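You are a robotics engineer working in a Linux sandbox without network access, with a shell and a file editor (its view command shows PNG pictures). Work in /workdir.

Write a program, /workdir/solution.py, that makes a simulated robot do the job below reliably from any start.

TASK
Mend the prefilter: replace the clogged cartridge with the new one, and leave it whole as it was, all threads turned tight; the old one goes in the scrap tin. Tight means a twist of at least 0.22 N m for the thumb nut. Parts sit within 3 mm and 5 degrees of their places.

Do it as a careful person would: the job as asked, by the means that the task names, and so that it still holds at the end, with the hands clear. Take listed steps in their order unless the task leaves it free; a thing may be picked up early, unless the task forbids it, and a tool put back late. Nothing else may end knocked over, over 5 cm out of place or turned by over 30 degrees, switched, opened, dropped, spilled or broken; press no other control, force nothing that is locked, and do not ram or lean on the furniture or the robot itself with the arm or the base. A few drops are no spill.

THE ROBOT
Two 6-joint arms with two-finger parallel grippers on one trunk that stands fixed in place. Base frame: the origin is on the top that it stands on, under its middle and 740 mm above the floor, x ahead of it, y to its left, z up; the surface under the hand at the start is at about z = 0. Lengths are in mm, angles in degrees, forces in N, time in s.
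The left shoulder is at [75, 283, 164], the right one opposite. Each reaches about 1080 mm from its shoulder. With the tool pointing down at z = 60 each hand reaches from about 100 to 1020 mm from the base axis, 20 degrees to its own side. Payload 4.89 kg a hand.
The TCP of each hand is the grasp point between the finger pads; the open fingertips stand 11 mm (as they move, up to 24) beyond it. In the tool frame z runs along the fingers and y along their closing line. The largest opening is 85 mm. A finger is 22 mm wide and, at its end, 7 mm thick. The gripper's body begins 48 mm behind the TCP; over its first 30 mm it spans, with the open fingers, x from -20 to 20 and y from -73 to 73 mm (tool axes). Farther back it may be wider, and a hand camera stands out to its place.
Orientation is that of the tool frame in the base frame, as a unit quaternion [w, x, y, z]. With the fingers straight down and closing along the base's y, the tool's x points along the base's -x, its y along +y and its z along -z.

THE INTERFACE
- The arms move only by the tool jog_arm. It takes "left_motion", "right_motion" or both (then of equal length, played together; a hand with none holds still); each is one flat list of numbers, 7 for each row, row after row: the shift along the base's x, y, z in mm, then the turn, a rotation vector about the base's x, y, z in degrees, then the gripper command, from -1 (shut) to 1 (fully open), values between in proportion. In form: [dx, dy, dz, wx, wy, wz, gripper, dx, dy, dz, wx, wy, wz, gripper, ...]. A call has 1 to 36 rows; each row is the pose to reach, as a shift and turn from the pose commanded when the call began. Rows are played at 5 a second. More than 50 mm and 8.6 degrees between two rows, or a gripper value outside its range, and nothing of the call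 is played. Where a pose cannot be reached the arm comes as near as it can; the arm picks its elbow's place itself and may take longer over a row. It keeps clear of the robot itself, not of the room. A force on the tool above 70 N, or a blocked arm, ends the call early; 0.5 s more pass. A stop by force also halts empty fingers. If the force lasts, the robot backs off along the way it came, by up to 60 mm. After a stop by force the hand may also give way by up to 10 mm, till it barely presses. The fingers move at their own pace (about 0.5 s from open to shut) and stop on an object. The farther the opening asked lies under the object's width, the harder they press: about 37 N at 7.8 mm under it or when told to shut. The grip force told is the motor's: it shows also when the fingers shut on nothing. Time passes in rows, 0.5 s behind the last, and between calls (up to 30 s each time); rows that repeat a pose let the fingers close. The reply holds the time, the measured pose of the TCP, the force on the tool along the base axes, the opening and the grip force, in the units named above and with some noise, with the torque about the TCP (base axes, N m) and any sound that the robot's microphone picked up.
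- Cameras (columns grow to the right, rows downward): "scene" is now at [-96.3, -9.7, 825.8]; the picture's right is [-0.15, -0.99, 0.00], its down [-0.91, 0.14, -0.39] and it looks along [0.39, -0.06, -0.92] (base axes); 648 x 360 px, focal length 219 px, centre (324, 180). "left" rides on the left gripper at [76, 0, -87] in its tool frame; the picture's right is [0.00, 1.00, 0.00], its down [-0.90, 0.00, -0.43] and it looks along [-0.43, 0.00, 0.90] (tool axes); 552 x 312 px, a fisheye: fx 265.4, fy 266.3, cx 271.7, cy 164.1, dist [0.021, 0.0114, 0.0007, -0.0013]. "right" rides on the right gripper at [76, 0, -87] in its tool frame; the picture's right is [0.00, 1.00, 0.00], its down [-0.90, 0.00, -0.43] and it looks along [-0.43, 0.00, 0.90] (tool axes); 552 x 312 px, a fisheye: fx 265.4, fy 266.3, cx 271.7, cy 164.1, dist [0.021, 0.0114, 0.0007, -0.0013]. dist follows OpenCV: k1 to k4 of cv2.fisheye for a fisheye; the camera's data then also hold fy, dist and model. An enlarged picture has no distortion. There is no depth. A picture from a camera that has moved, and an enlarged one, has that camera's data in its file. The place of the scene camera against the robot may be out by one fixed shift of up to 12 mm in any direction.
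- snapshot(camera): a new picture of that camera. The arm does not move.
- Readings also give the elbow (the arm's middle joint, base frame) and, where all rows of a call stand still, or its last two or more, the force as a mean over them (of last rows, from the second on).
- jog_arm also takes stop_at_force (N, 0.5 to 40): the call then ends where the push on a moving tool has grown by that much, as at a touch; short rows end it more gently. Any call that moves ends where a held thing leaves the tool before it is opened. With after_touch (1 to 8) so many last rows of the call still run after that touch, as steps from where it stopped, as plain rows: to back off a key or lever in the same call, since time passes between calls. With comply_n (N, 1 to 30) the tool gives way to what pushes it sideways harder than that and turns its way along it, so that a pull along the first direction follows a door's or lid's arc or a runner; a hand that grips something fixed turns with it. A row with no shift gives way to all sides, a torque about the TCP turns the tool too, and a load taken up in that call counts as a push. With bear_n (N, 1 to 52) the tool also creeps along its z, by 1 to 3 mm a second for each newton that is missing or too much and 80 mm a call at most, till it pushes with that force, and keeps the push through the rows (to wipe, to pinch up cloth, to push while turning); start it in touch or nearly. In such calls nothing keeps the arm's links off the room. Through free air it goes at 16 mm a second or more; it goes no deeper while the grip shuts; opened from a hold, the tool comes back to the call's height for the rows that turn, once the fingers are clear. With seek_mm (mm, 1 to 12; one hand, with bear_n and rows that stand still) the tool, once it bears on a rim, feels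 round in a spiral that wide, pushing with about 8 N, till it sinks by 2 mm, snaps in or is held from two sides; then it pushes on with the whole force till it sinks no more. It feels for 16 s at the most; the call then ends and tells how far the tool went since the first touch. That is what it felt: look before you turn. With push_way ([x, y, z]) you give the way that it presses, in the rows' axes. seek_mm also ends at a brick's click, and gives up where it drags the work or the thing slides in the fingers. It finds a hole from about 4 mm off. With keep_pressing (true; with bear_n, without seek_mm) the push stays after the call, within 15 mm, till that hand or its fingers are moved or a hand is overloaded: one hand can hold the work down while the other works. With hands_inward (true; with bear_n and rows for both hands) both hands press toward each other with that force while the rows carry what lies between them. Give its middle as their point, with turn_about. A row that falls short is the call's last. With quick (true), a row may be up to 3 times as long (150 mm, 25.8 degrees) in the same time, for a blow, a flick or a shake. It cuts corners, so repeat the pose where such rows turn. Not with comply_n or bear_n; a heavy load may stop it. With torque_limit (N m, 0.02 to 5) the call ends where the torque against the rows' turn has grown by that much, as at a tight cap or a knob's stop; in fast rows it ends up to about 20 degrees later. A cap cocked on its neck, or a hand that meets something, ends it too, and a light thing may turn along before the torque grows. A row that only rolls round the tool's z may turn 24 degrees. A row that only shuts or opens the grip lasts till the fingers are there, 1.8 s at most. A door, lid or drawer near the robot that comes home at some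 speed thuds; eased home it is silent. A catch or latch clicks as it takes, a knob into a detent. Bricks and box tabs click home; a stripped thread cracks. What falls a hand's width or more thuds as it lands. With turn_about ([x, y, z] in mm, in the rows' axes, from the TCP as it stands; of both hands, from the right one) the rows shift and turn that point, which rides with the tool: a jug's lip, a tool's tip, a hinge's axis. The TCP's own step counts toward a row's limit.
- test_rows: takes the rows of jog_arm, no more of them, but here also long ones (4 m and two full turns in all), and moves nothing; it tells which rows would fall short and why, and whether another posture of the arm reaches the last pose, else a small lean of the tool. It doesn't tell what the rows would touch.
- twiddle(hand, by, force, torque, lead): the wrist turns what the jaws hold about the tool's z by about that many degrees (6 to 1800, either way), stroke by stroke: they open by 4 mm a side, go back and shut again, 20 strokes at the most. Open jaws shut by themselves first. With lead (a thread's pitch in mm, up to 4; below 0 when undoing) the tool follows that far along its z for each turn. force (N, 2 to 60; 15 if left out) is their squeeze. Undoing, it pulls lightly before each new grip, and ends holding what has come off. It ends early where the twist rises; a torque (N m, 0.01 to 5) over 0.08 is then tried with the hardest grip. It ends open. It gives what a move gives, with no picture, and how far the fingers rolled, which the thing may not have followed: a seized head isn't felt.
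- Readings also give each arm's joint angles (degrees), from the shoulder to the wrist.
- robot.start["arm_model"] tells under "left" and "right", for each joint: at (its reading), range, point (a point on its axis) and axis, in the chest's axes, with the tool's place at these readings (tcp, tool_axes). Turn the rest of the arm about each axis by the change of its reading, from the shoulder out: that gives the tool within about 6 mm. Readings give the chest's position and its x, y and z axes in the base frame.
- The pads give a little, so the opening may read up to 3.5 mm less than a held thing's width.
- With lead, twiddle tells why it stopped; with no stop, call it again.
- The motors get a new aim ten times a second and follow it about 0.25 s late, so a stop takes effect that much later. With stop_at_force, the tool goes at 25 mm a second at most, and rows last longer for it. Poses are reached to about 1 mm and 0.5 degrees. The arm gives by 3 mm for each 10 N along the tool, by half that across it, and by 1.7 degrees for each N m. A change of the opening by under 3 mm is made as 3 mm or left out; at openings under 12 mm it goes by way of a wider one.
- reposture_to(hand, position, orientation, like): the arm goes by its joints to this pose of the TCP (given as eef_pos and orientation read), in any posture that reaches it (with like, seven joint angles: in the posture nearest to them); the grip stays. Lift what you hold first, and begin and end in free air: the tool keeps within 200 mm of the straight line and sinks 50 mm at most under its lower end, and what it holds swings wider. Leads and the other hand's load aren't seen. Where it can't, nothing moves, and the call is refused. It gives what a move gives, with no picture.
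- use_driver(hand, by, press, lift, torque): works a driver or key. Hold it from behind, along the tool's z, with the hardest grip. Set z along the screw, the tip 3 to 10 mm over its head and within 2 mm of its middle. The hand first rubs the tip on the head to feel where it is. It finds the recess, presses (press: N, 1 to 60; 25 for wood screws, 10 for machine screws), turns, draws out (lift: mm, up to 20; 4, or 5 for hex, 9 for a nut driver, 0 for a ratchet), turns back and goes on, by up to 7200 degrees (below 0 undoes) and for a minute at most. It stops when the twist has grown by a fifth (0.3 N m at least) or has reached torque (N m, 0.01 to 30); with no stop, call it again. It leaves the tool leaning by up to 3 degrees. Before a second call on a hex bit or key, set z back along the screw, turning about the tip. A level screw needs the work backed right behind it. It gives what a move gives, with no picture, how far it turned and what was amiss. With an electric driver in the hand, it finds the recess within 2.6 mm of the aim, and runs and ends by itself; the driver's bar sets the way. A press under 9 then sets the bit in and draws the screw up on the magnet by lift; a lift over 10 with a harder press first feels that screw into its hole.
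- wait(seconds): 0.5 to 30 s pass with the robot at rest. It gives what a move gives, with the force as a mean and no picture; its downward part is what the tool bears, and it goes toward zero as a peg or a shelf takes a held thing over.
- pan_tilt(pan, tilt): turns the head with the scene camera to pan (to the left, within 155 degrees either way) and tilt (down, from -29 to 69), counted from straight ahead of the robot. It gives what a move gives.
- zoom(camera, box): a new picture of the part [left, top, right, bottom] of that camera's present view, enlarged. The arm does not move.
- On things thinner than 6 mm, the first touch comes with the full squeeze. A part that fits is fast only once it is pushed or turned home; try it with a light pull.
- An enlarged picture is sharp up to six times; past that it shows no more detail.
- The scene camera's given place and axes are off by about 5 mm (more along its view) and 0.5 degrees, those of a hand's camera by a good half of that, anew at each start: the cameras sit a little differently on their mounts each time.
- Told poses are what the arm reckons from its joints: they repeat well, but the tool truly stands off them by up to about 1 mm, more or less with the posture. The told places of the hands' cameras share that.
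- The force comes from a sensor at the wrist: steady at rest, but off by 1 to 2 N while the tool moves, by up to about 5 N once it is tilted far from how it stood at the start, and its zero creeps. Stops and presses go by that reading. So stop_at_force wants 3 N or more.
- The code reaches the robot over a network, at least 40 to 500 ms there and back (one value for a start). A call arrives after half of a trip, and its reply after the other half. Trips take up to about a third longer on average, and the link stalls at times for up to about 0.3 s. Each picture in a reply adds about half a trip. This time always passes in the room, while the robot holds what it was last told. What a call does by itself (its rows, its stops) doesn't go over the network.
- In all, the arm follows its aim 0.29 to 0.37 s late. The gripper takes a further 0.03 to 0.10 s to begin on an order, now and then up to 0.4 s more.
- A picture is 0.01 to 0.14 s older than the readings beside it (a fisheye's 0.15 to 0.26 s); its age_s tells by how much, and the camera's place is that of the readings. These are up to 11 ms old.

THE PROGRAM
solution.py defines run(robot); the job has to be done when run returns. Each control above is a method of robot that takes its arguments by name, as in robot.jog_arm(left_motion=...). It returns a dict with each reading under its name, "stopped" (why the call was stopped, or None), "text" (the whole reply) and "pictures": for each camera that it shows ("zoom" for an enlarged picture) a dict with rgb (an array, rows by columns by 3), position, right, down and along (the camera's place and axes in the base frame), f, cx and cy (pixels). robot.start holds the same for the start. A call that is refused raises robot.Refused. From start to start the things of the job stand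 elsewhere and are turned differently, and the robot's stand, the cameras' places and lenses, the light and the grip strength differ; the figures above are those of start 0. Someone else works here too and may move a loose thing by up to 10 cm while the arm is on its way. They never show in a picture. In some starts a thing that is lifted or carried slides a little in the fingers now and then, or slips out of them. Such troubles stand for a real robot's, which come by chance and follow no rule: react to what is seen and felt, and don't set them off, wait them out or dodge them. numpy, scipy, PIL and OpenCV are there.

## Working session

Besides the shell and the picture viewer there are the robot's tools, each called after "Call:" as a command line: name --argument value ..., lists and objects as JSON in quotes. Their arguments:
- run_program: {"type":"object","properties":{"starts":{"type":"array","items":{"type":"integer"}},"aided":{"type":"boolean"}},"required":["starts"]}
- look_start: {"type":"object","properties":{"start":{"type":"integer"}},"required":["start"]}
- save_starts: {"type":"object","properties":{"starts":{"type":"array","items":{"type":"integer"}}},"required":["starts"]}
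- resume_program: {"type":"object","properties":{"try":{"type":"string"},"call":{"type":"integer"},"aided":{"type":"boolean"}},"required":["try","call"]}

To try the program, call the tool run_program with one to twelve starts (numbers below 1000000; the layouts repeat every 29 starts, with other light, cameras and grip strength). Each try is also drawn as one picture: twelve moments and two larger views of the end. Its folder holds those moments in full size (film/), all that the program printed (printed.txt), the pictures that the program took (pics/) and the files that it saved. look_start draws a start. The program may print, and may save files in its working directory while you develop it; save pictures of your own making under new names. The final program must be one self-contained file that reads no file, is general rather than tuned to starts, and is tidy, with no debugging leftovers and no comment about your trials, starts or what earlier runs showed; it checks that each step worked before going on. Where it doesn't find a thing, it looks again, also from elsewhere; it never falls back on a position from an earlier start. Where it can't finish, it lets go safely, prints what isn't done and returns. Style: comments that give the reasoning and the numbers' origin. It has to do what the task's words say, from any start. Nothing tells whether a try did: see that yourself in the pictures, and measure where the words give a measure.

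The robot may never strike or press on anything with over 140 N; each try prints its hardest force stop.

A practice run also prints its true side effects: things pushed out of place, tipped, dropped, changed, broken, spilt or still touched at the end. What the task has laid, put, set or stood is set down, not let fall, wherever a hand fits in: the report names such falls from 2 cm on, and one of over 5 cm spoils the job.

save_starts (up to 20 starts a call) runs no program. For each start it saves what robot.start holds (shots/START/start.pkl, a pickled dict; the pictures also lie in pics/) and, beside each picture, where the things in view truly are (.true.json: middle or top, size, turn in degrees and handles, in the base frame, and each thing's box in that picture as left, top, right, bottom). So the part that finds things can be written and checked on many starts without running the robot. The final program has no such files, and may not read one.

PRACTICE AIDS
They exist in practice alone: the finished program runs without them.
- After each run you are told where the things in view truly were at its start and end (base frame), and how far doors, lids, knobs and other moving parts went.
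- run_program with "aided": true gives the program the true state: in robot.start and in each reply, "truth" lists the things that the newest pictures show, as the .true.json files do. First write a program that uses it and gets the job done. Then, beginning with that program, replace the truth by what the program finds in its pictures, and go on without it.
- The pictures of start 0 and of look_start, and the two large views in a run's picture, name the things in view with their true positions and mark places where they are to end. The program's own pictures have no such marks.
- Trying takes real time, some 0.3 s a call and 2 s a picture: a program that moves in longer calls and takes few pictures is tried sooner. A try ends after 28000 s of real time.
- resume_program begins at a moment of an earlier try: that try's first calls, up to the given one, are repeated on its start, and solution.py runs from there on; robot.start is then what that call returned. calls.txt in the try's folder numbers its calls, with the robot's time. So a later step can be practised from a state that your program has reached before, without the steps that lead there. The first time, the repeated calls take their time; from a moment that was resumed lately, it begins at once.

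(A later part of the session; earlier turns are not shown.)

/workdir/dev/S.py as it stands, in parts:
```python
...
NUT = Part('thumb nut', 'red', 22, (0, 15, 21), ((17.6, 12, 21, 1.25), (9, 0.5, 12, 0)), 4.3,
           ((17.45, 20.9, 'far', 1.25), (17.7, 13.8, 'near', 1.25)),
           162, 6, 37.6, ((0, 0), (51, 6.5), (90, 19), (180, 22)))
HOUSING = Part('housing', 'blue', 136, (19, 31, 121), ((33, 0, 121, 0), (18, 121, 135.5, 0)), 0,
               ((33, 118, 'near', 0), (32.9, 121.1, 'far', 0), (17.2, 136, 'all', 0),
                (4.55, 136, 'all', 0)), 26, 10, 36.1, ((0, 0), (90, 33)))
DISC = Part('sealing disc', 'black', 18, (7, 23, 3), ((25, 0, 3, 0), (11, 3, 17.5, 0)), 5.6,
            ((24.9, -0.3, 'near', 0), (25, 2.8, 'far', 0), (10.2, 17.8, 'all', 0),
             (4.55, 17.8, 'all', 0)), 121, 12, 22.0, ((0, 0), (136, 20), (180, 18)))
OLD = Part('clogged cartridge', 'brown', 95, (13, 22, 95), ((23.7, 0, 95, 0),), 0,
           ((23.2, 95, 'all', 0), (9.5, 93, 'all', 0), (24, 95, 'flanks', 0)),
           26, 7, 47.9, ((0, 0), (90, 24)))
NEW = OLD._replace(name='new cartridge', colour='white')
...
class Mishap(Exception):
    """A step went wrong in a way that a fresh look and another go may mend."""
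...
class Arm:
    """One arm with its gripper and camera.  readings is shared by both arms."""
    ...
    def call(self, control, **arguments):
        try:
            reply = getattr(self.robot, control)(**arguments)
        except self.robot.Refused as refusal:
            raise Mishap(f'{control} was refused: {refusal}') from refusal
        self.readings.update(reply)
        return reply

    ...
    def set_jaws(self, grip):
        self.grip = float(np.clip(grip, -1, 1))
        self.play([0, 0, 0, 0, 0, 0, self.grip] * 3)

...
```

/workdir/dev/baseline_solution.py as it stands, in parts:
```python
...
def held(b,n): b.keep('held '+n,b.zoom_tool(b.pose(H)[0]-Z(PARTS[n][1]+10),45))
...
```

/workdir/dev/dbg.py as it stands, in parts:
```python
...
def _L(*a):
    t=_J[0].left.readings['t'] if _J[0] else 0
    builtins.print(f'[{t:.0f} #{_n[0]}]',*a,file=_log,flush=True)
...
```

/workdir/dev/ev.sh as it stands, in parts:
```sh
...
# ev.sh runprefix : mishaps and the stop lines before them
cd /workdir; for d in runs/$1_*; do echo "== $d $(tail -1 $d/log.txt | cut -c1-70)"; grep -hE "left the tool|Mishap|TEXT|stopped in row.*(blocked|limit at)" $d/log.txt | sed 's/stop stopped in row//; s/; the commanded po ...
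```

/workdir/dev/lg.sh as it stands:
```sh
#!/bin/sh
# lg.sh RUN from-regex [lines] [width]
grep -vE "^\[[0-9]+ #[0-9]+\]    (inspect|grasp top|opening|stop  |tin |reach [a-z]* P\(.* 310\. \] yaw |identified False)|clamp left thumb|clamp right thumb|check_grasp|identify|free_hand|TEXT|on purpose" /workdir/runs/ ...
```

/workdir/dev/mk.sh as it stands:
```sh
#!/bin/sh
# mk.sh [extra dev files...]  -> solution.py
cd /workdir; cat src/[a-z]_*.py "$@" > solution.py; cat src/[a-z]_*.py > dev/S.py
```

Call:
run_program --starts '[200,201,202,203,204,205,206,207,208,209,210,211]' --aided true

```text
start 200: the program ran to its end; ended at 775 s after 421 calls; force stops 0; side effects: none; picture: runs/034_start200/film.png
truly, at the start (base frame, mm): new cartridge middle [394.0, -1.0, 48.0], turned 123.0 degrees; sealing disc middle [340.0, 120.0, 130.0], turned -90.0 degrees; filter housing middle [340.0, 120.0, 94.0], turned -90.0 degrees; thumb nut middle [340.0, 120.0, 173.0], turned -90.0 degrees; clogged cartridge middle [340.0, 120.0, 74.0], turned -90.0 degrees; scrap top [228.0, -118.0, 4.0], turned -77.0 degrees; leaflet middle [602.0, 244.0, 133.0], turned -89.0 degrees
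truly, at the end (base frame, mm): new cartridge middle [340.0, 120.0, 74.0], turned 123.0 degrees; sealing disc middle [340.0, 119.0, 130.0], turned -90.0 degrees; filter housing middle [340.0, 120.0, 94.0], turned -90.0 degrees; thumb nut middle [340.0, 120.0, 173.0], turned -25.0 degrees; clogged cartridge middle [226.0, -119.0, 52.0], turned -90.0 degrees; scrap top [228.0, -118.0, 4.0], turned -77.0 degrees; leaflet middle [602.0, 244.0, 133.0], turned -89.0 degrees
The prefilter is mended.

start 201: the program ran to its end; ended at 761 s after 419 calls; force stops 0; side effects: none; picture: runs/034_start201/film.png
truly, at the start (base frame, mm): new cartridge middle [260.0, -96.0, 48.0], turned -1.0 degrees; sealing disc middle [290.0, 20.0, 130.0], turned -90.0 degrees; filter housing middle [290.0, 20.0, 94.0], turned -90.0 degrees; thumb nut middle [290.0, 20.0, 173.0], turned -90.0 degrees; clogged cartridge middle [290.0, 20.0, 74.0], turned -90.0 degrees; scrap top [330.0, -240.0, 4.0], turned 169.0 degrees; leaflet middle [541.0, 163.0, 133.0], turned -74.0 degrees; scrap tin middle [330.0, -240.0, 18.0], turned 169.0 degrees
truly, at the end (base frame, mm): new cartridge middle [289.0, 19.0, 74.0], turned 1.0 degrees; sealing disc middle [289.0, 20.0, 130.0], turned -91.0 degrees; filter housing middle [289.0, 20.0, 94.0], turned -90.0 degrees; thumb nut middle [290.0, 20.0, 173.0], turned -35.0 degrees; clogged cartridge middle [327.0, -238.0, 52.0], turned -90.0 degrees; scrap top [330.0, -240.0, 4.0], turned 169.0 degrees; leaflet middle [541.0, 163.0, 133.0], turned -74.0 degrees; scrap tin middle [330.0, -240.0, 18.0], turned 169.0 degrees
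The prefilter is mended.

start 202: the program ran to its end; ended at 705 s after 444 calls; force stops 0; side effects: none; picture: runs/034_start202/film.png
truly, at the start (base frame, mm): new cartridge middle [244.0, -18.0, 48.0], turned 43.0 degrees; sealing disc middle [290.0, 120.0, 130.0], turned -90.0 degrees; filter housing middle [290.0, 120.0, 94.0], turned -90.0 degrees; thumb nut middle [290.0, 120.0, 173.0], turned -90.0 degrees; clogged cartridge middle [290.0, 120.0, 74.0], turned -90.0 degrees; scrap top [158.0, -191.0, 4.0], turned -108.0 degrees; leaflet middle [498.0, 235.0, 133.0], turned -72.0 degrees
truly, at the end (base frame, mm): new cartridge middle [290.0, 120.0, 74.0], turned 43.0 degrees; sealing disc middle [290.0, 120.0, 130.0], turned -90.0 degrees; filter housing middle [289.0, 120.0, 94.0], turned -90.0 degrees; thumb nut middle [290.0, 120.0, 173.0], turned -45.0 degrees; clogged cartridge middle [159.0, -188.0, 52.0], turned 135.0 degrees; scrap top [158.0, -191.0, 4.0], turned -108.0 degrees; leaflet middle [498.0, 235.0, 133.0], turned -72.0 degrees
The prefilter is mended.

start 203: the program ran to its end; ended at 711 s after 423 calls; force stops 0; side effects: none; picture: runs/034_start203/film.png
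truly, at the start (base frame, mm): new cartridge middle [171.0, 98.0, 48.0], turned 122.0 degrees; sealing disc middle [340.0, 120.0, 130.0], turned -90.0 degrees; filter housing middle [340.0, 120.0, 94.0], turned -90.0 degrees; thumb nut middle [340.0, 120.0, 173.0], turned -90.0 degrees; clogged cartridge middle [340.0, 120.0, 74.0], turned -90.0 degrees; scrap top [317.0, -116.0, 4.0], turned 4.0 degrees; leaflet middle [555.0, 251.0, 133.0], turned -98.0 degrees; scrap tin middle [317.0, -116.0, 18.0], turned 4.0 degrees
truly, at the end (base frame, mm): new cartridge middle [339.0, 121.0, 74.0], turned 122.0 degrees; sealing disc middle [341.0, 120.0, 130.0], turned -90.0 degrees; filter housing middle [340.0, 120.0, 94.0], turned -90.0 degrees; thumb nut middle [340.0, 120.0, 173.0], turned -28.0 degrees; clogged cartridge middle [316.0, -115.0, 52.0], turned -90.0 degrees; scrap top [317.0, -116.0, 4.0], turned 4.0 degrees; leaflet middle [555.0, 251.0, 133.0], turned -98.0 degrees
The prefilter is mended.

start 204: the program ran to its end; ended at 698 s after 420 calls; force stops 0; side effects: none; picture: runs/034_start204/film.png
truly, at the start (base frame, mm): new cartridge middle [359.0, 13.0, 48.0], turned 123.0 degrees; sealing disc middle [290.0, 120.0, 130.0], turned -90.0 degrees; filter housing middle [290.0, 120.0, 94.0], turned -90.0 degrees; thumb nut middle [290.0, 120.0, 173.0], turned -90.0 degrees; clogged cartridge middle [290.0, 120.0, 74.0], turned -90.0 degrees; scrap top [415.0, -146.0, 4.0], turned -60.0 degrees; leaflet middle [551.0, 280.0, 133.0], turned -97.0 degrees
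truly, at the end (base frame, mm): new cartridge middle [290.0, 120.0, 74.0], turned 125.0 degrees; sealing disc middle [290.0, 120.0, 130.0], turned -91.0 degrees; filter housing middle [290.0, 119.0, 94.0], turned -90.0 degrees; thumb nut middle [290.0, 120.0, 173.0], turned -43.0 degrees; clogged cartridge middle [409.0, -146.0, 52.0], turned -90.0 degrees; scrap top [415.0, -146.0, 4.0], turned -60.0 degrees; leaflet middle [551.0, 280.0, 133.0], turned -97.0 degrees; scrap tin middle [415.0, -146.0, 18.0], turned -60.0 degrees
The prefilter is mended.

start 205: the program ran to its end; ended at 721 s after 421 calls; force stops 0; side effects: none; picture: runs/034_start205/film.png
truly, at the start (base frame, mm): new cartridge middle [196.0, -38.0, 48.0], turned 65.0 degrees; sealing disc middle [340.0, 70.0, 130.0], turned -90.0 degrees; filter housing middle [340.0, 70.0, 94.0], turned -90.0 degrees; thumb nut middle [340.0, 70.0, 173.0], turned -90.0 degrees; clogged cartridge middle [340.0, 70.0, 74.0], turned -90.0 degrees; scrap top [255.0, -231.0, 4.0], turned -119.0 degrees; leaflet middle [647.0, 119.0, 133.0], turned -101.0 degrees
truly, at the end (base frame, mm): new cartridge middle [340.0, 69.0, 74.0], turned 65.0 degrees; sealing disc middle [340.0, 70.0, 130.0], turned -90.0 degrees; filter housing middle [340.0, 69.0, 94.0], turned -92.0 degrees; thumb nut middle [340.0, 70.0, 173.0], turned -27.0 degrees; clogged cartridge middle [250.0, -228.0, 52.0], turned -81.0 degrees; scrap top [255.0, -231.0, 4.0], turned -119.0 degrees
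The prefilter is mended.

start 206: the program ran to its end; ended at 723 s after 414 calls; force stops 0; side effects: none; picture: runs/034_start206/film.png
truly, at the start (base frame, mm): new cartridge middle [428.0, 30.0, 48.0], turned 137.0 degrees; sealing disc middle [340.0, 120.0, 130.0], turned -90.0 degrees; filter housing middle [340.0, 120.0, 94.0], turned -90.0 degrees; thumb nut middle [340.0, 120.0, 173.0], turned -90.0 degrees; clogged cartridge middle [340.0, 120.0, 74.0], turned -90.0 degrees; scrap top [395.0, -123.0, 4.0], turned -146.0 degrees; leaflet middle [656.0, 159.0, 133.0], turned -96.0 degrees; scrap tin middle [395.0, -123.0, 18.0], turned -146.0 degrees
truly, at the end (base frame, mm): new cartridge middle [340.0, 120.0, 74.0], turned 136.0 degrees; sealing disc middle [340.0, 120.0, 130.0], turned -90.0 degrees; filter housing middle [340.0, 119.0, 94.0], turned -91.0 degrees; thumb nut middle [340.0, 120.0, 173.0], turned -39.0 degrees; clogged cartridge middle [391.0, -124.0, 52.0], turned -90.0 degrees; scrap top [395.0, -123.0, 4.0], turned -146.0 degrees
The prefilter is mended.

start 207: the program ran to its end; ended at 814 s after 454 calls; force stops 0; side effects: none; picture: runs/034_start207/film.png
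truly, at the start (base frame, mm): new cartridge middle [220.0, 87.0, 48.0], turned 36.0 degrees; sealing disc middle [340.0, 70.0, 130.0], turned -90.0 degrees; filter housing middle [340.0, 70.0, 94.0], turned -90.0 degrees; thumb nut middle [340.0, 70.0, 173.0], turned -90.0 degrees; clogged cartridge middle [340.0, 70.0, 74.0], turned -90.0 degrees; scrap top [394.0, -172.0, 4.0], turned -154.0 degrees; leaflet middle [633.0, 110.0, 133.0], turned -95.0 degrees; scrap tin middle [394.0, -172.0, 18.0], turned -154.0 degrees
truly, at the end (base frame, mm): new cartridge middle [340.0, 70.0, 74.0], turned 36.0 degrees; sealing disc middle [340.0, 70.0, 130.0], turned -90.0 degrees; filter housing middle [340.0, 69.0, 94.0], turned -90.0 degrees; thumb nut middle [340.0, 70.0, 173.0], turned 21.0 degrees; clogged cartridge middle [392.0, -172.0, 52.0], turned -90.0 degrees; scrap top [394.0, -172.0, 4.0], turned -154.0 degrees; scrap tin middle [394.0, -172.0, 18.0], turned -154.0 degrees
The prefilter is mended.

start 208: the program ran to its end; ended at 743 s after 409 calls; force stops 0; side effects: none; picture: runs/034_start208/film.png
truly, at the start (base frame, mm): new cartridge middle [240.0, 55.0, 48.0], turned -1.0 degrees; sealing disc middle [340.0, 120.0, 130.0], turned -90.0 degrees; filter housing middle [340.0, 120.0, 94.0], turned -90.0 degrees; thumb nut middle [340.0, 120.0, 173.0], turned -90.0 degrees; clogged cartridge middle [340.0, 120.0, 74.0], turned -90.0 degrees; scrap top [365.0, -161.0, 4.0], turned -124.0 degrees; leaflet middle [528.0, 264.0, 133.0], turned -89.0 degrees; scrap tin middle [365.0, -161.0, 18.0], turned -124.0 degrees
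truly, at the end (base frame, mm): new cartridge middle [340.0, 119.0, 74.0], turned -1.0 degrees; sealing disc middle [339.0, 120.0, 130.0], turned -90.0 degrees; filter housing middle [339.0, 120.0, 94.0], turned -90.0 degrees; thumb nut middle [340.0, 120.0, 173.0], turned -35.0 degrees; clogged cartridge middle [360.0, -163.0, 52.0], turned -91.0 degrees; scrap top [365.0, -161.0, 4.0], turned -124.0 degrees; leaflet middle [528.0, 264.0, 133.0], turned -89.0 degrees; scrap tin middle [365.0, -161.0, 18.0], turned -124.0 degrees
The prefilter is mended.

start 209: the program ran to its end; ended at 714 s after 458 calls; force stops 0; side effects: none; picture: runs/034_start209/film.png
truly, at the start (base frame, mm): new cartridge middle [411.0, -17.0, 48.0], turned 58.0 degrees; sealing disc middle [290.0, 70.0, 130.0], turned -90.0 degrees; filter housing middle [290.0, 70.0, 94.0], turned -90.0 degrees; thumb nut middle [290.0, 70.0, 173.0], turned -90.0 degrees; clogged cartridge middle [290.0, 70.0, 74.0], turned -90.0 degrees; scrap top [185.0, -200.0, 4.0], turned -122.0 degrees; leaflet middle [607.0, 55.0, 133.0], turned -83.0 degrees
truly, at the end (base frame, mm): new cartridge middle [290.0, 71.0, 74.0], turned 58.0 degrees; sealing disc middle [289.0, 70.0, 130.0], turned -90.0 degrees; filter housing middle [289.0, 70.0, 94.0], turned -91.0 degrees; thumb nut middle [290.0, 70.0, 173.0], turned 36.0 degrees; clogged cartridge middle [185.0, -202.0, 52.0], turned -157.0 degrees; scrap top [185.0, -200.0, 4.0], turned -122.0 degrees
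The prefilter is mended.

start 210: the program ran to its end; ended at 797 s after 424 calls; force stops 0; side effects: none; picture: runs/034_start210/film.png
truly, at the start (base frame, mm): new cartridge middle [300.0, -15.0, 48.0], turned -84.0 degrees; sealing disc middle [290.0, 120.0, 130.0], turned -90.0 degrees; filter housing middle [290.0, 120.0, 94.0], turned -90.0 degrees; thumb nut middle [290.0, 120.0, 173.0], turned -90.0 degrees; clogged cartridge middle [290.0, 120.0, 74.0], turned -90.0 degrees; scrap top [280.0, -237.0, 4.0], turned -63.0 degrees; leaflet middle [562.0, 257.0, 133.0], turned -85.0 degrees
truly, at the end (base frame, mm): new cartridge middle [290.0, 120.0, 74.0], turned -84.0 degrees; sealing disc middle [289.0, 120.0, 130.0], turned -94.0 degrees; filter housing middle [290.0, 120.0, 94.0], turned -90.0 degrees; thumb nut middle [290.0, 120.0, 173.0], turned -42.0 degrees; clogged cartridge middle [278.0, -240.0, 52.0], turned -90.0 degrees; scrap top [280.0, -237.0, 4.0], turned -63.0 degrees; leaflet middle [562.0, 257.0, 133.0], turned -85.0 degrees
The prefilter is mended.

start 211: the program ran to its end; ended at 699 s after 430 calls; force stops 0; side effects: none; picture: runs/034_start211/film.png
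truly, at the start (base frame, mm): new cartridge middle [232.0, -83.0, 48.0], turned -145.0 degrees; sealing disc middle [290.0, 70.0, 130.0], turned -90.0 degrees; filter housing middle [290.0, 70.0, 94.0], turned -90.0 degrees; thumb nut middle [290.0, 70.0, 173.0], turned -90.0 degrees; clogged cartridge middle [290.0, 70.0, 74.0], turned -90.0 degrees; scrap top [306.0, -255.0, 4.0], turned -95.0 degrees; leaflet middle [574.0, 171.0, 133.0], turned -84.0 degrees; scrap tin middle [306.0, -255.0, 18.0], turned -95.0 degrees
truly, at the end (base frame, mm): new cartridge middle [290.0, 69.0, 74.0], turned -145.0 degrees; sealing disc middle [290.0, 70.0, 130.0], turned -90.0 degrees; filter housing middle [290.0, 69.0, 94.0], turned -90.0 degrees; thumb nut middle [290.0, 70.0, 173.0], turned -48.0 degrees; clogged cartridge middle [301.0, -254.0, 52.0], turned -90.0 degrees; scrap top [306.0, -255.0, 4.0], turned -95.0 degrees; leaflet middle [574.0, 171.0, 133.0], turned -84.0 degrees
The prefilter is mended.
```

```bash
cd /workdir && for r in 034_start207 034_start209 034_start208 032_start6; do echo == $r; sed -n '/\] fasten/,$p' runs/$r/log.txt | grep -E "stop  |tight|inspect|start_thr" | sed 's/  */ /g; s/stopped in row//; s/; the commanded pose is now the measured one//' | cut -c1-210 | tail -12; done
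```

```text
== 034_start207
[609 #325] inspect thumb nut exp [242.6 -65.1 0. ] -> [241.7 -65. -0.7] dtilt 0.0 q 0.95 spin 23.7 ([241.0, -66.0, 11.0], 0.0, -67.0, 0)
[615 #330] inspect thumb nut exp [240.2 -65. 0. ] -> [241.4 -64.5 -0.7] dtilt 0.0 q 0.91 spin 23.8 ([241.0, -66.0, 11.0], 0.0, -67.0, 0)
[625 #333] inspect thumb nut exp [241.4 -64.5 0. ] -> [241.9 -64.9 -0.8] dtilt 0.0 q 0.94 spin 23.8 ([241.0, -66.0, 11.0], 0.0, -67.0, 0)
[638 #341] start_thread left
[644 #344] inspect thumb nut exp [340.3 70.9 194.4] -> [341.7 71.1 193.5] dtilt 1.4 q 0.93 spin 24.2 ([340.0, 70.0, 206.0], 194.0, -66.0, 1)
[651 #349] inspect thumb nut exp [338.4 71.7 182. ] -> [338.7 71.4 182. ] dtilt 0.4 q 0.93 spin 9.9 ([339.0, 70.0, 194.0], 183.0, 39.0, 1)
[655 #351] stop {'stop_at_force': 5} [339.7 70.5 196.5] yaw 105.8 [-0.3, -1.3, 1.1] ([340.0, 70.0, 179.0], 168.0, 39.0, 0)
[662 #353] stop {'stop_at_force': 7} [339.7 70.6 195.5] yaw -174.4 [-0.2, -0.4, 0.2] ([340.0, 70.0, 178.0], 167.0, 119.0, 0)
[666 #356] inspect thumb nut exp [339. 70.4 166.1] -> [339.5 70.8 166.4] dtilt 0.0 q 0.98 spin 29.9 ([340.0, 70.0, 178.0], 167.0, 119.0, 0)
[792 #411] tighten left
[805 #417] tight True yaw 1.1 ([340.0, 70.0, 173.0], 162.0, 21.0, 0)
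[808 #420] inspect thumb nut exp [339.7 70.6 160.8] -> [340.4 71. 161.4] dtilt 0.0 q 0.97 spin 51.4 ([340.0, 70.0, 173.0], 162.0, 21.0, 0)
== 034_start209
[525 #306] inspect thumb nut exp [366.9 227.5 0. ] -> [370.6 229.1 -7.1] dtilt 0.0 q 0.86 spin 36.2 ([368.0, 229.0, 11.0], 0.0, -114.0, 0)
[535 #309] inspect thumb nut exp [370.6 229.1 0. ] -> [369.1 229.2 -0.3] dtilt 0.0 q 0.93 spin 36.5 ([368.0, 229.0, 11.0], 0.0, -114.0, 0)
[546 #317] start_thread right
[553 #320] inspect thumb nut exp [290.9 70.1 195.2] -> [292.1 70.1 195. ] dtilt 1.9 q 0.94 spin 37.2 ([290.0, 70.0, 206.0], 195.0, -113.0, 1)
[557 #323] inspect thumb nut exp [288.4 69.7 181.7] -> [288.7 69.7 181.6] dtilt 0.2 q 0.94 spin 46.1 ([290.0, 70.0, 193.0], 181.0, 76.0, 2)
[563 #327] stop {'stop_at_force': 5} [290. 70.2 198.1] yaw 189.2 [-1.7, -2.2, -0.1] ([290.0, 70.0, 181.0], 170.0, 76.0, 0)
[570 #329] stop {'stop_at_force': 7} [290.3 69.6 195.5] yaw -91.1 [0.5, -0.8, 0.2] ([290.0, 70.0, 178.0], 167.0, 155.0, 0)
[574 #332] inspect thumb nut exp [290. 69.2 166.8] -> [290.6 69.3 167.3] dtilt 0.0 q 0.98 spin 5.4 ([290.0, 70.0, 178.0], 167.0, 155.0, 0)
[690 #387] tighten right
[705 #395] tight True yaw 79.4 ([290.0, 70.0, 173.0], 162.0, 36.0, 0)
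[709 #398] inspect thumb nut exp [290.1 69.6 161.3] -> [290.3 70.1 161.9] dtilt 0.0 q 0.98 spin 5.7 ([290.0, 70.0, 173.0], 162.0, 36.0, 0)
== 034_start208
[536 #289] inspect thumb nut exp [239.7 -66.4 0. ] -> [243.9 -64.9 -7.1] dtilt 0.0 q 0.86 spin 28.0 ([242.0, -65.0, 11.0], 0.0, -122.0, 0)
[546 #292] inspect thumb nut exp [243.9 -64.9 0. ] -> [242.9 -64.9 -0.4] dtilt 0.0 q 0.90 spin 27.8 ([242.0, -65.0, 11.0], 0.0, -122.0, 0)
[558 #299] start_thread left
[565 #302] inspect thumb nut exp [340.6 120. 195. ] -> [340.9 120.4 194.6] dtilt 1.7 q 0.94 spin 28.4 ([339.0, 120.0, 206.0], 195.0, -122.0, 0)
[572 #307] inspect thumb nut exp [339.5 120.1 181.6] -> [339.8 120.3 181.4] dtilt 0.7 q 0.93 spin 21.8 ([341.0, 119.0, 193.0], 181.0, -9.0, 2)
[578 #311] stop {'stop_at_force': 5} [339.7 120.8 196.4] yaw 113.4 [0.0, 0.4, 1.2] ([340.0, 120.0, 179.0], 168.0, -8.0, 0)
[586 #313] stop {'stop_at_force': 7} [339.6 119.8 195.5] yaw -166.6 [-1.2, 0.9, -0.2] ([340.0, 120.0, 178.0], 167.0, 72.0, 0)
[589 #316] inspect thumb nut exp [339.6 119.8 166.7] -> [339.9 119.8 167.2] dtilt 0.0 q 0.98 spin 41.8 ([340.0, 120.0, 178.0], 167.0, 72.0, 0)
[718 #370] tighten left
[733 #378] tight True yaw 0.5 ([340.0, 120.0, 173.0], 162.0, -35.0, 0)
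[737 #381] inspect thumb nut exp [340.2 119.9 161.3] -> [340.4 120.3 162.3] dtilt 0.0 q 0.94 spin 54.9 ([340.0, 120.0, 173.0], 162.0, -35.0, 0)
== 032_start6
[526 #295] inspect thumb nut exp [367.1 229.1 0. ] -> [370.3 229.5 -7.2] dtilt 0.0 q 0.87 spin 37.9 ([368.0, 229.0, 11.0], 0.0, -112.0, 0)
[536 #298] inspect thumb nut exp [370.3 229.5 0. ] -> [368.5 229.5 -0.2] dtilt 0.0 q 0.94 spin 38.0 ([368.0, 229.0, 11.0], 0.0, -112.0, 0)
[546 #304] start_thread right
[552 #307] inspect thumb nut exp [290.5 70.6 194.3] -> [291.1 70.9 193.6] dtilt 1.3 q 0.95 spin 38.3 ([290.0, 71.0, 205.0], 194.0, -112.0, 0)
[559 #312] inspect thumb nut exp [288.2 69.8 182. ] -> [289. 70.1 181.9] dtilt 0.8 q 0.96 spin 48.0 ([290.0, 70.0, 194.0], 182.0, 78.0, 1)
[565 #316] stop {'stop_at_force': 5} [289.7 69.9 195.9] yaw 190.0 [0.5, 0.7, 0.1] ([290.0, 70.0, 179.0], 168.0, 78.0, 0)
[573 #318] stop {'stop_at_force': 7} [290.2 69.4 195.2] yaw -89.7 [0.4, 0.0, -0.5] ([290.0, 70.0, 178.0], 167.0, 158.0, 0)
[576 #321] inspect thumb nut exp [290.4 69.9 166.5] -> [290.4 70. 167. ] dtilt 0.0 q 0.97 spin 8.2 ([290.0, 70.0, 178.0], 167.0, 158.0, 0)
[690 #373] tighten right
[702 #379] tight True yaw 77.8 ([290.0, 70.0, 173.0], 162.0, 55.0, 0)
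[706 #382] inspect thumb nut exp [290.1 70.1 162.4] -> [290.2 70.3 161.6] dtilt 0.0 q 0.98 spin 24.5 ([290.0, 70.0, 173.0], 162.0, 54.0, 0)
```

```bash
cd /workdir && cat > dev/x5.py <<'E'

# ---- dev: let go in the middle of a carry, like a natural slip
_D={}; _run5=run; _play=Arm.play
def run(robot):
    rng=np.random.default_rng(int(abs(robot.start['left_eef_pos'][0])*10+abs(robot.start['right_eef_pos'][1])*10)+_SEED)
    keys=[('take_off',NUT),('take_off',HOUSING),('take_off',DISC),('discard',OLD),('put_on',NEW),('put_on',DISC),('put_on',HOUSING),('fasten',NUT)]
    _D['todo']={keys[k]:rng.uniform(*_SPAN) for k in rng.permutation(8)[:_N]}; _D['step']=None
    _L('PLAN',[(k[0],k[1].name,round(v)) for k,v in _D['todo'].items()])
    _run5(robot)
def _w5(name):
    f=getattr(Job,name)
    def g(self,*a): _D['step']=name; return f(self,*a)
    setattr(Job,name,g)
for _m in 'take_off discard put_on fasten'.split(): _w5(_m)
def _p5(self,numbers,**o):
    key=(_D['step'],self.held)
    if key in _D['todo'] and 'bear_n' not in o:
        R=np.array(numbers,float).reshape(-1,7); s=np.cumsum(np.linalg.norm(np.diff(np.vstack([[0,0,0],R[:,:3]]),axis=0),axis=1))
        if s[-1]>_D['todo'][key]:
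            k=int(np.argmax(s>_D['todo'].pop(key))); R=np.vstack([R[:k+2],[R[min(k+1,len(R)-1)]]*6])[-36:]
            if len(R)<36:
                R[k:k+3,6]=min(1,(self.width+8)/42.5-1); o={}
                self.call('jog_arm',**{self.side+'_motion':[float(x) for x in R.ravel()]}); _L('DROP',self.held.name,self.foot,self.opening)
                if self.slipped: raise Mishap(f'the {self.held.name} slipped out of the fingers')
                self.set_jaws(-1); raise Mishap('regripped')
        else: _D['todo'][key]-=s[-1]
    return _play(self,numbers,**o)
Arm.play=_p5
E
echo "_SEED=1; _N=2; _SPAN=(150,450)" > dev/c5.py; dev/mk.sh dev/dbg.py dev/c5.py dev/x5.py
```

```text
(no output)
```

Call:
run_program --starts '[212,213,214,215,216,217,218,219,220,221,222,223]' --aided true

```text
start 212: the program ran to its end; ended at 846 s after 511 calls; force stops 0; side effects: none; picture: runs/035_start212/film.png
truly, at the start (base frame, mm): new cartridge middle [168.0, -100.0, 48.0], turned 63.0 degrees; sealing disc middle [340.0, 20.0, 130.0], turned -90.0 degrees; filter housing middle [340.0, 20.0, 94.0], turned -90.0 degrees; thumb nut middle [340.0, 20.0, 173.0], turned -90.0 degrees; clogged cartridge middle [340.0, 20.0, 74.0], turned -90.0 degrees; scrap top [330.0, -291.0, 4.0], turned -115.0 degrees; leaflet middle [595.0, -87.0, 133.0], turned -104.0 degrees
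truly, at the end (base frame, mm): new cartridge middle [340.0, 21.0, 74.0], turned -77.0 degrees; sealing disc middle [339.0, 20.0, 130.0], turned -111.0 degrees; filter housing middle [339.0, 20.0, 94.0], turned -89.0 degrees; thumb nut middle [340.0, 20.0, 173.0], turned 51.0 degrees; clogged cartridge middle [329.0, -291.0, 52.0], turned -80.0 degrees; scrap top [330.0, -291.0, 4.0], turned -115.0 degrees; leaflet middle [595.0, -87.0, 133.0], turned -104.0 degrees; scrap tin middle [330.0, -291.0, 18.0], turned -115.0 degrees
Mishap: the housing slipped out of the fingers.
Mishap: the sealing disc slipped out of the fingers.
Mishap: the new cartridge slipped out of the fingers.
The prefilter is mended.

start 213: the program ran to its end; ended at 876 s after 499 calls; force stops 0; side effects: none; picture: runs/035_start213/film.png
truly, at the start (base frame, mm): new cartridge middle [146.0, 19.0, 48.0], turned 20.0 degrees; sealing disc middle [340.0, 120.0, 130.0], turned -90.0 degrees; filter housing middle [340.0, 120.0, 94.0], turned -90.0 degrees; thumb nut middle [340.0, 120.0, 173.0], turned -90.0 degrees; clogged cartridge middle [340.0, 120.0, 74.0], turned -90.0 degrees; scrap top [307.0, -213.0, 4.0], turned -112.0 degrees; leaflet middle [544.0, 21.0, 133.0], turned -96.0 degrees
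truly, at the end (base frame, mm): new cartridge middle [340.0, 119.0, 74.0], turned 20.0 degrees; sealing disc middle [340.0, 119.0, 130.0], turned -81.0 degrees; filter housing middle [340.0, 120.0, 94.0], turned -90.0 degrees; thumb nut middle [340.0, 120.0, 173.0], turned -148.0 degrees; clogged cartridge middle [296.0, -240.0, 52.0], turned 136.0 degrees; scrap top [304.0, -221.0, 4.0], turned -108.0 degrees
Mishap: the thumb nut slipped out of the fingers.
Mishap: the clogged cartridge slipped out of the fingers.
The prefilter is mended.

start 214: the program ran to its end; ended at 892 s after 551 calls; force stops 0; side effects: none; picture: runs/035_start214/film.png
truly, at the start (base frame, mm): new cartridge middle [174.0, -99.0, 48.0], turned 50.0 degrees; sealing disc middle [240.0, 70.0, 130.0], turned -90.0 degrees; filter housing middle [240.0, 70.0, 94.0], turned -90.0 degrees; thumb nut middle [240.0, 70.0, 173.0], turned -90.0 degrees; clogged cartridge middle [240.0, 70.0, 74.0], turned -90.0 degrees; scrap top [298.0, -221.0, 4.0], turned -88.0 degrees; leaflet middle [533.0, 148.0, 133.0], turned -89.0 degrees; scrap tin middle [298.0, -221.0, 18.0], turned -88.0 degrees
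truly, at the end (base frame, mm): new cartridge middle [240.0, 69.0, 74.0], turned 50.0 degrees; sealing disc middle [240.0, 70.0, 130.0], turned -90.0 degrees; filter housing middle [240.0, 70.0, 94.0], turned 129.0 degrees; thumb nut middle [240.0, 70.0, 173.0], turned -5.0 degrees; clogged cartridge middle [294.0, -222.0, 52.0], turned -90.0 degrees; leaflet middle [533.0, 148.0, 133.0], turned -89.0 degrees
Mishap: the thumb nut slipped out of the fingers.
Mishap: the housing slipped out of the fingers.
The prefilter is mended.

start 215: the program ran to its end; ended at 1073 s after 533 calls; force stops 0; side effects: rf clogged is still touched; rf clogged was dropped, not set down; picture: runs/035_start215/film.png
truly, at the start (base frame, mm): new cartridge middle [369.0, -86.0, 48.0], turned 123.0 degrees; sealing disc middle [340.0, 20.0, 130.0], turned -90.0 degrees; filter housing middle [340.0, 20.0, 94.0], turned -90.0 degrees; thumb nut middle [340.0, 20.0, 173.0], turned -90.0 degrees; clogged cartridge middle [340.0, 20.0, 74.0], turned -90.0 degrees; scrap top [201.0, -130.0, 4.0], turned 50.0 degrees; leaflet middle [567.0, 77.0, 133.0], turned -78.0 degrees
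truly, at the end (base frame, mm): new cartridge middle [340.0, 19.0, 74.0], turned 123.0 degrees; sealing disc middle [340.0, 19.0, 130.0], turned -89.0 degrees; filter housing middle [340.0, 20.0, 94.0], turned -68.0 degrees; thumb nut middle [340.0, 20.0, 173.0], turned -31.0 degrees; clogged cartridge middle [282.0, -90.0, 79.0], turned -14.0 degrees; scrap top [195.0, -140.0, 4.0], turned 45.0 degrees; scrap tin middle [195.0, -140.0, 18.0], turned 45.0 degrees; leaflet middle [567.0, 77.0, 133.0], turned -78.0 degrees
Mishap: the sealing disc slipped out of the fingers.
Mishap: the clogged cartridge slipped out of the fingers.
Mishap: the housing slipped out of the fingers.
Mishap: the jaws shut to 0.0 mm, which is not the clogged cartridge.
Mishap: something is in the way at [296. -80. 133.].
Mishap: something is in the way at [296. -80. 132.].
Mishap: something is in the way at [296. -80. 132.].
Mishap: something is in the way at [296. -81. 133.].
Mishap: something is in the way at [296. -81. 132.].
Mishap: something is in the way at [297. -81. 132.].
Mishap: something is in the way at [297. -81. 132.].
Mishap: something is in the way at [297. -80. 131.].
Mishap: something is in the way at [296. -81. 131.].
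Mishap: something is in the way at [297. -81. 131.].
Mishap: something is in the way at [296. -81. 131.].
Not done: leave the clogged cartridge in the scrap tin; take the hands clear.

start 216: the program ran to its end; ended at 623 s after 394 calls; force stops 4, the hardest at 102 N; side effects: none; picture: runs/035_start216/film.png
truly, at the start (base frame, mm): new cartridge middle [221.0, -22.0, 48.0], turned -177.0 degrees; filter housing middle [340.0, 120.0, 94.0], turned -90.0 degrees; thumb nut middle [340.0, 120.0, 173.0], turned -90.0 degrees; clogged cartridge middle [340.0, 120.0, 74.0], turned -90.0 degrees; scrap top [355.0, -175.0, 4.0], turned -99.0 degrees; leaflet middle [578.0, 245.0, 133.0], turned -105.0 degrees; scrap tin middle [355.0, -175.0, 18.0], turned -99.0 degrees
truly, at the end (base frame, mm): new cartridge middle [340.0, 120.0, 74.0], turned -177.0 degrees; sealing disc middle [340.0, 120.0, 130.0], turned -90.0 degrees; filter housing middle [512.0, -184.0, 33.0], turned -148.0 degrees; thumb nut middle [389.0, 292.0, 11.0], turned -122.0 degrees; clogged cartridge middle [356.0, -177.0, 52.0], turned -96.0 degrees; scrap top [355.0, -175.0, 4.0], turned -99.0 degrees; leaflet middle [575.0, 241.0, 133.0], turned -103.0 degrees; scrap tin middle [355.0, -175.0, 18.0], turned -99.0 degrees
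Mishap: the housing slipped out of the fingers.
Mishap: the fingers met something beside the housing.
Mishap: the left arm was stopped: stopped in row 6 (left hand): the force on the tool passed its limit at 91 N (the readings are from after the stop) (hand on the other arm); the commanded pose is now the measured one.
Mishap: the left arm was stopped: stopped in row 3 (right hand): the force on the tool passed its limit at 101 N (the readings are from after the stop) (hand on the other arm); the commanded pose is now the measured one.
Mishap: the left arm was stopped: stopped in row 3 (right hand): the force on the tool passed its limit at 96 N (the readings are from after the stop) (hand on the other arm); the commanded pose is now the measured one.
Mishap: the left arm was stopped: stopped in row 3 (right hand): the force on the tool passed its limit at 102 N (the readings are from after the stop) (hand on the other arm); the commanded pose is now the measured one.
Mishap: the left arm fell short of [480. 400. 430.].
Not done: fit the housing; screw the thumb nut tight; leave the clogged cartridge in the scrap tin.

start 217: the program ran to its end; ended at 955 s after 497 calls; force stops 0; side effects: none; picture: runs/035_start217/film.png
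truly, at the start (base frame, mm): new cartridge middle [402.0, -134.0, 48.0], turned -44.0 degrees; sealing disc middle [340.0, 20.0, 130.0], turned -90.0 degrees; filter housing middle [340.0, 20.0, 94.0], turned -90.0 degrees; thumb nut middle [340.0, 20.0, 173.0], turned -90.0 degrees; clogged cartridge middle [340.0, 20.0, 74.0], turned -90.0 degrees; scrap top [224.0, -313.0, 4.0], turned -61.0 degrees; leaflet middle [591.0, -23.0, 133.0], turned -96.0 degrees; scrap tin middle [224.0, -313.0, 18.0], turned -61.0 degrees
truly, at the end (base frame, mm): new cartridge middle [340.0, 20.0, 74.0], turned -45.0 degrees; sealing disc middle [340.0, 20.0, 130.0], turned -174.0 degrees; filter housing middle [340.0, 19.0, 94.0], turned -89.0 degrees; thumb nut middle [340.0, 20.0, 173.0], turned -65.0 degrees; clogged cartridge middle [223.0, -312.0, 52.0], turned -90.0 degrees; scrap top [224.0, -313.0, 4.0], turned -61.0 degrees; leaflet middle [591.0, -23.0, 133.0], turned -96.0 degrees
Mishap: the sealing disc slipped out of the fingers.
Mishap: the sealing disc slipped out of the fingers.
The prefilter is mended.

start 218: the program ran to its end; ended at 783 s after 451 calls; force stops 0; side effects: none; picture: runs/035_start218/film.png
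truly, at the start (base frame, mm): new cartridge middle [399.0, -120.0, 48.0], turned -16.0 degrees; sealing disc middle [340.0, 20.0, 130.0], turned -90.0 degrees; filter housing middle [340.0, 20.0, 94.0], turned -90.0 degrees; thumb nut middle [340.0, 20.0, 173.0], turned -90.0 degrees; clogged cartridge middle [340.0, 20.0, 74.0], turned -90.0 degrees; scrap top [368.0, -309.0, 4.0], turned -56.0 degrees; leaflet middle [636.0, -39.0, 133.0], turned -79.0 degrees
truly, at the end (base frame, mm): new cartridge middle [340.0, 21.0, 74.0], turned -16.0 degrees; sealing disc middle [340.0, 21.0, 130.0], turned -90.0 degrees; filter housing middle [340.0, 19.0, 94.0], turned -103.0 degrees; thumb nut middle [340.0, 20.0, 173.0], turned -29.0 degrees; clogged cartridge middle [364.0, -303.0, 52.0], turned -90.0 degrees; scrap top [368.0, -309.0, 4.0], turned -56.0 degrees; leaflet middle [636.0, -39.0, 133.0], turned -79.0 degrees; scrap tin middle [368.0, -309.0, 18.0], turned -56.0 degrees
Mishap: the housing slipped out of the fingers.
The prefilter is mended.

start 219: the program ran to its end; ended at 914 s after 444 calls; force stops 0; side effects: none; picture: runs/035_start219/film.png
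truly, at the start (base frame, mm): new cartridge middle [123.0, 30.0, 48.0], turned -175.0 degrees; sealing disc middle [340.0, 120.0, 130.0], turned -90.0 degrees; filter housing middle [340.0, 120.0, 94.0], turned -90.0 degrees; thumb nut middle [340.0, 120.0, 173.0], turned -90.0 degrees; clogged cartridge middle [340.0, 120.0, 74.0], turned -90.0 degrees; scrap top [418.0, -70.0, 4.0], turned 7.0 degrees; scrap tin middle [418.0, -70.0, 18.0], turned 7.0 degrees; leaflet middle [656.0, 61.0, 133.0], turned -90.0 degrees
truly, at the end (base frame, mm): new cartridge middle [340.0, 119.0, 74.0], turned -175.0 degrees; sealing disc middle [340.0, 119.0, 130.0], turned 2.0 degrees; filter housing middle [339.0, 120.0, 94.0], turned -95.0 degrees; thumb nut middle [340.0, 120.0, 173.0], turned -40.0 degrees; clogged cartridge middle [418.0, -72.0, 52.0], turned -90.0 degrees; scrap top [418.0, -70.0, 4.0], turned 7.0 degrees
Mishap: the housing slipped out of the fingers.
Mishap: the sealing disc slipped out of the fingers.
Mishap: the fingers met something beside the sealing disc.
The prefilter is mended.

start 220: the program ran to its end; ended at 1607 s after 1784 calls; force stops 1, the hardest at 107 N; side effects: none; picture: runs/035_start220/film.png
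truly, at the start (base frame, mm): new cartridge middle [149.0, -56.0, 48.0], turned -118.0 degrees; sealing disc middle [290.0, 70.0, 130.0], turned -90.0 degrees; filter housing middle [290.0, 70.0, 94.0], turned -90.0 degrees; thumb nut middle [290.0, 70.0, 173.0], turned -90.0 degrees; clogged cartridge middle [290.0, 70.0, 74.0], turned -90.0 degrees; scrap top [235.0, -251.0, 4.0], turned -88.0 degrees; leaflet middle [511.0, -28.0, 133.0], turned -88.0 degrees
truly, at the end (base frame, mm): new cartridge middle [290.0, 70.0, 74.0], turned -118.0 degrees; sealing disc middle [391.0, 272.0, 9.0], turned -84.0 degrees; filter housing middle [345.0, 229.0, 68.0], turned -90.0 degrees; thumb nut middle [347.0, -86.0, 11.0], turned -112.0 degrees; clogged cartridge middle [235.0, -247.0, 52.0], turned -91.0 degrees; leaflet middle [511.0, -28.0, 133.0], turned -88.0 degrees
Mishap: the sealing disc slipped out of the fingers.
Mishap: the sealing disc slipped out of the fingers.
Mishap: the sealing disc is nowhere to be seen.
Mishap: the sealing disc is nowhere to be seen.
Mishap: the right arm was stopped: stopped in row 13 (right hand): the force on the tool passed its limit at 107 N (the readings are from after the stop); the commanded pose is now the measured one.
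Mishap: the sealing disc is nowhere to be seen.
Mishap: the fingers met something beside the sealing disc.
Not done: fit the sealing disc; fit the housing; screw the thumb nut tight; leave the clogged cartridge in the scrap tin.

start 221: the program ran to its end; ended at 1023 s after 597 calls; force stops 0; side effects: none; picture: runs/035_start221/film.png
truly, at the start (base frame, mm): new cartridge middle [299.0, 3.0, 48.0], turned 95.0 degrees; sealing disc middle [340.0, 120.0, 130.0], turned -90.0 degrees; filter housing middle [340.0, 120.0, 94.0], turned -90.0 degrees; thumb nut middle [340.0, 120.0, 173.0], turned -90.0 degrees; clogged cartridge middle [340.0, 120.0, 74.0], turned -90.0 degrees; scrap top [352.0, -220.0, 4.0], turned -71.0 degrees; leaflet middle [617.0, 110.0, 133.0], turned -102.0 degrees; scrap tin middle [352.0, -220.0, 18.0], turned -71.0 degrees
truly, at the end (base frame, mm): new cartridge middle [340.0, 121.0, 74.0], turned 95.0 degrees; sealing disc middle [340.0, 120.0, 130.0], turned -127.0 degrees; filter housing middle [340.0, 119.0, 94.0], turned -69.0 degrees; thumb nut middle [340.0, 120.0, 173.0], turned 74.0 degrees; clogged cartridge middle [349.0, -226.0, 52.0], turned -90.0 degrees; scrap top [352.0, -220.0, 4.0], turned -71.0 degrees; scrap tin middle [352.0, -220.0, 18.0], turned -71.0 degrees
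Mishap: the sealing disc slipped out of the fingers.
Mishap: the housing slipped out of the fingers.
The prefilter is mended.

start 222: the program ran to its end; ended at 987 s after 551 calls; force stops 0; side effects: none; picture: runs/035_start222/film.png
truly, at the start (base frame, mm): new cartridge middle [448.0, 181.0, 48.0], turned -123.0 degrees; sealing disc middle [340.0, 120.0, 130.0], turned -90.0 degrees; filter housing middle [340.0, 120.0, 94.0], turned -90.0 degrees; thumb nut middle [340.0, 120.0, 173.0], turned -90.0 degrees; clogged cartridge middle [340.0, 120.0, 74.0], turned -90.0 degrees; scrap top [319.0, -145.0, 4.0], turned -100.0 degrees; leaflet middle [671.0, 64.0, 133.0], turned -88.0 degrees; scrap tin middle [319.0, -145.0, 18.0], turned -100.0 degrees
truly, at the end (base frame, mm): new cartridge middle [340.0, 120.0, 74.0], turned -123.0 degrees; sealing disc middle [340.0, 120.0, 130.0], turned -93.0 degrees; filter housing middle [339.0, 120.0, 94.0], turned -90.0 degrees; thumb nut middle [340.0, 120.0, 173.0], turned -28.0 degrees; clogged cartridge middle [316.0, -148.0, 52.0], turned 170.0 degrees; scrap top [319.0, -148.0, 4.0], turned -100.0 degrees
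Mishap: the clogged cartridge slipped out of the fingers.
Mishap: regripped.
Mishap: there is no place in reach for the clogged cartridge.
The prefilter is mended.

start 223: the program ran to its end; ended at 775 s after 460 calls; force stops 0; side effects: none; picture: runs/035_start223/film.png
truly, at the start (base frame, mm): new cartridge middle [258.0, 47.0, 48.0], turned 116.0 degrees; sealing disc middle [340.0, 120.0, 130.0], turned -90.0 degrees; filter housing middle [340.0, 120.0, 94.0], turned -90.0 degrees; thumb nut middle [340.0, 120.0, 173.0], turned -90.0 degrees; clogged cartridge middle [340.0, 120.0, 74.0], turned -90.0 degrees; scrap top [428.0, -69.0, 4.0], turned -62.0 degrees; leaflet middle [682.0, 201.0, 133.0], turned -89.0 degrees; scrap tin middle [428.0, -69.0, 18.0], turned -62.0 degrees
truly, at the end (base frame, mm): new cartridge middle [340.0, 120.0, 74.0], turned 101.0 degrees; sealing disc middle [340.0, 120.0, 130.0], turned -89.0 degrees; filter housing middle [340.0, 121.0, 94.0], turned -90.0 degrees; thumb nut middle [340.0, 120.0, 173.0], turned -44.0 degrees; clogged cartridge middle [428.0, -69.0, 52.0], turned 159.0 degrees; scrap top [428.0, -69.0, 4.0], turned -62.0 degrees; leaflet middle [682.0, 201.0, 133.0], turned -89.0 degrees
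Mishap: the sealing disc slipped out of the fingers.
Mishap: the clogged cartridge slipped out of the fingers.
The prefilter is mended.
```

```bash
cd /workdir && dev/lg.sh 035_start216 "DROP" 50 200 | tail -36; grep -E "stop  " runs/035_start216/log.txt | tail -6 | sed 's/  */ /g'| cut -c1-260
```

```text
[411 #209] grip left clogged cartridge
[422 #216] clamp left clogged cartridge 47.9
[424 #217] scrap left
[431 #219] reach left P([ 355.5 -176. 105.9] yaw 0 lean 0) 0 of 75
[431 #220] set_down left [ 355.5 -176. 4. ] 0
[447 #227] put_on left new cartridge
[453 #229] reach left P([222. -21.5 102. ] yaw 0 lean 0) 0 of 19
[462 #236] grip left new cartridge
[473 #243] clamp left new cartridge 47.9
[475 #244] fit_on_rod left
[497 #254] put_on left sealing disc
[502 #256] reach left P([179.3 82. 30. ] yaw 0 lean 0) 0 of 19
[515 #263] grip left sealing disc
[525 #269] clamp left sealing disc 22.0
[526 #270] fit_on_rod left
[544 #280] put_on left housing
[544 #280] search left housing
[579 #288] identified True | [ 511.6 -184.1 33. ] t90 q0.68 ([512.0, -184.0, 33.0], -10.0, -148.0, 90)
[579 #288] grip_askew left housing
[591 #289] reach left P([ 516.1 -189.6 36.8] yaw 123 lean 15) 9 of 63
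[604 #293] stop stopped in row 9 (left hand): the arm was blocked (forearm on something outside); the commanded pose is now the measured one {'stop_at_force': 10} [ 519.6 -184.7 97.6] yaw 122.8 [0.3, 
[607 #295] PRINT Mishap: the fingers met something beside the housing.
[607 #295] SAVED 382
[611 #297] stop stopped in row 6 (left hand): the force on the tool passed its limit at 91 N (the readings are from after the stop) (hand on the other arm); the comma {} [ 530.3 -185.4 306.5] yaw 33.6
[611 #297] PRINT Mishap: the left arm was stopped: stopped in row 6 (left hand): the force on the tool passed its limit at 91 N (the readings are from after the stop) (hand on the other arm); the comm
[611 #297] SAVED 384
[613 #298] put_on left housing
[613 #298] search left housing
[616 #300] stop stopped in row 3 (right hand): the force on the tool passed its limit at 101 N (the readings are from after the stop) (hand on the other arm); the com {} [ 522.8 -148.3 315.4] yaw 37.0
[616 #300] PRINT Mishap: the left arm was stopped: stopped in row 3 (right hand): the force on the tool passed its limit at 101 N (the readings are from after the stop) (hand on the other arm); the co
[616 #300] SAVED 388
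[616 #300] put_on left housing
[616 #300] search left housing
[617 #301] stop stopped in row 3 (right hand): the force on the tool passed its limit at 96 N (the readings are from after the stop) (hand on the other arm); the comm {} [ 517.9 -115.6 320.6] yaw 38.6
[617 #301] PRINT Mishap: the left arm was stopped: stopped in row 3 (right hand): the force on the tool passed its limit at 96 N (the readings are from after the stop) (hand on the other arm); the com
[617 #301] SAVED 390
[209 #120] stop {'stop_at_force': 7} [340.1 120.5 196.2] yaw 112.2 [0.3, 0.4, -0.8] ([340.0, 120.0, 178.0], 167.0, 70.0, 0)
[247 #138] stop {'stop_at_force': 4} [390.4 291.7 28. ] yaw -0.2 [0.2, 0.0, 0.7] ([389.0, 292.0, 11.0], 0.0, -122.0, 2)
[388 #197] stop {'stop_at_force': 4} [179.3 82.3 28.8] yaw 0.1 [0.4, -0.2, 0.7] ([179.0, 82.0, 9.0], 0.0, -90.0, 0)
[444 #224] stop {'stop_at_force': 4} [ 355.8 -176.3 105.5] yaw 0.0 [0.4, -0.3, 0.9] ([356.0, -177.0, 52.0], 4.0, -95.0, 0)
[494 #251] stop {'stop_at_force': 8} [340.5 119.8 127.7] yaw 0.0 [0.6, 0.1, 1.3] ([340.0, 120.0, 74.0], 26.0, -177.0, 0)
[541 #277] stop {'stop_at_force': 8} [340.4 119.8 151.1] yaw 0.0 [0.1, 0.4, 0.6] ([340.0, 120.0, 130.0], 121.0, -90.0, 0)
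```

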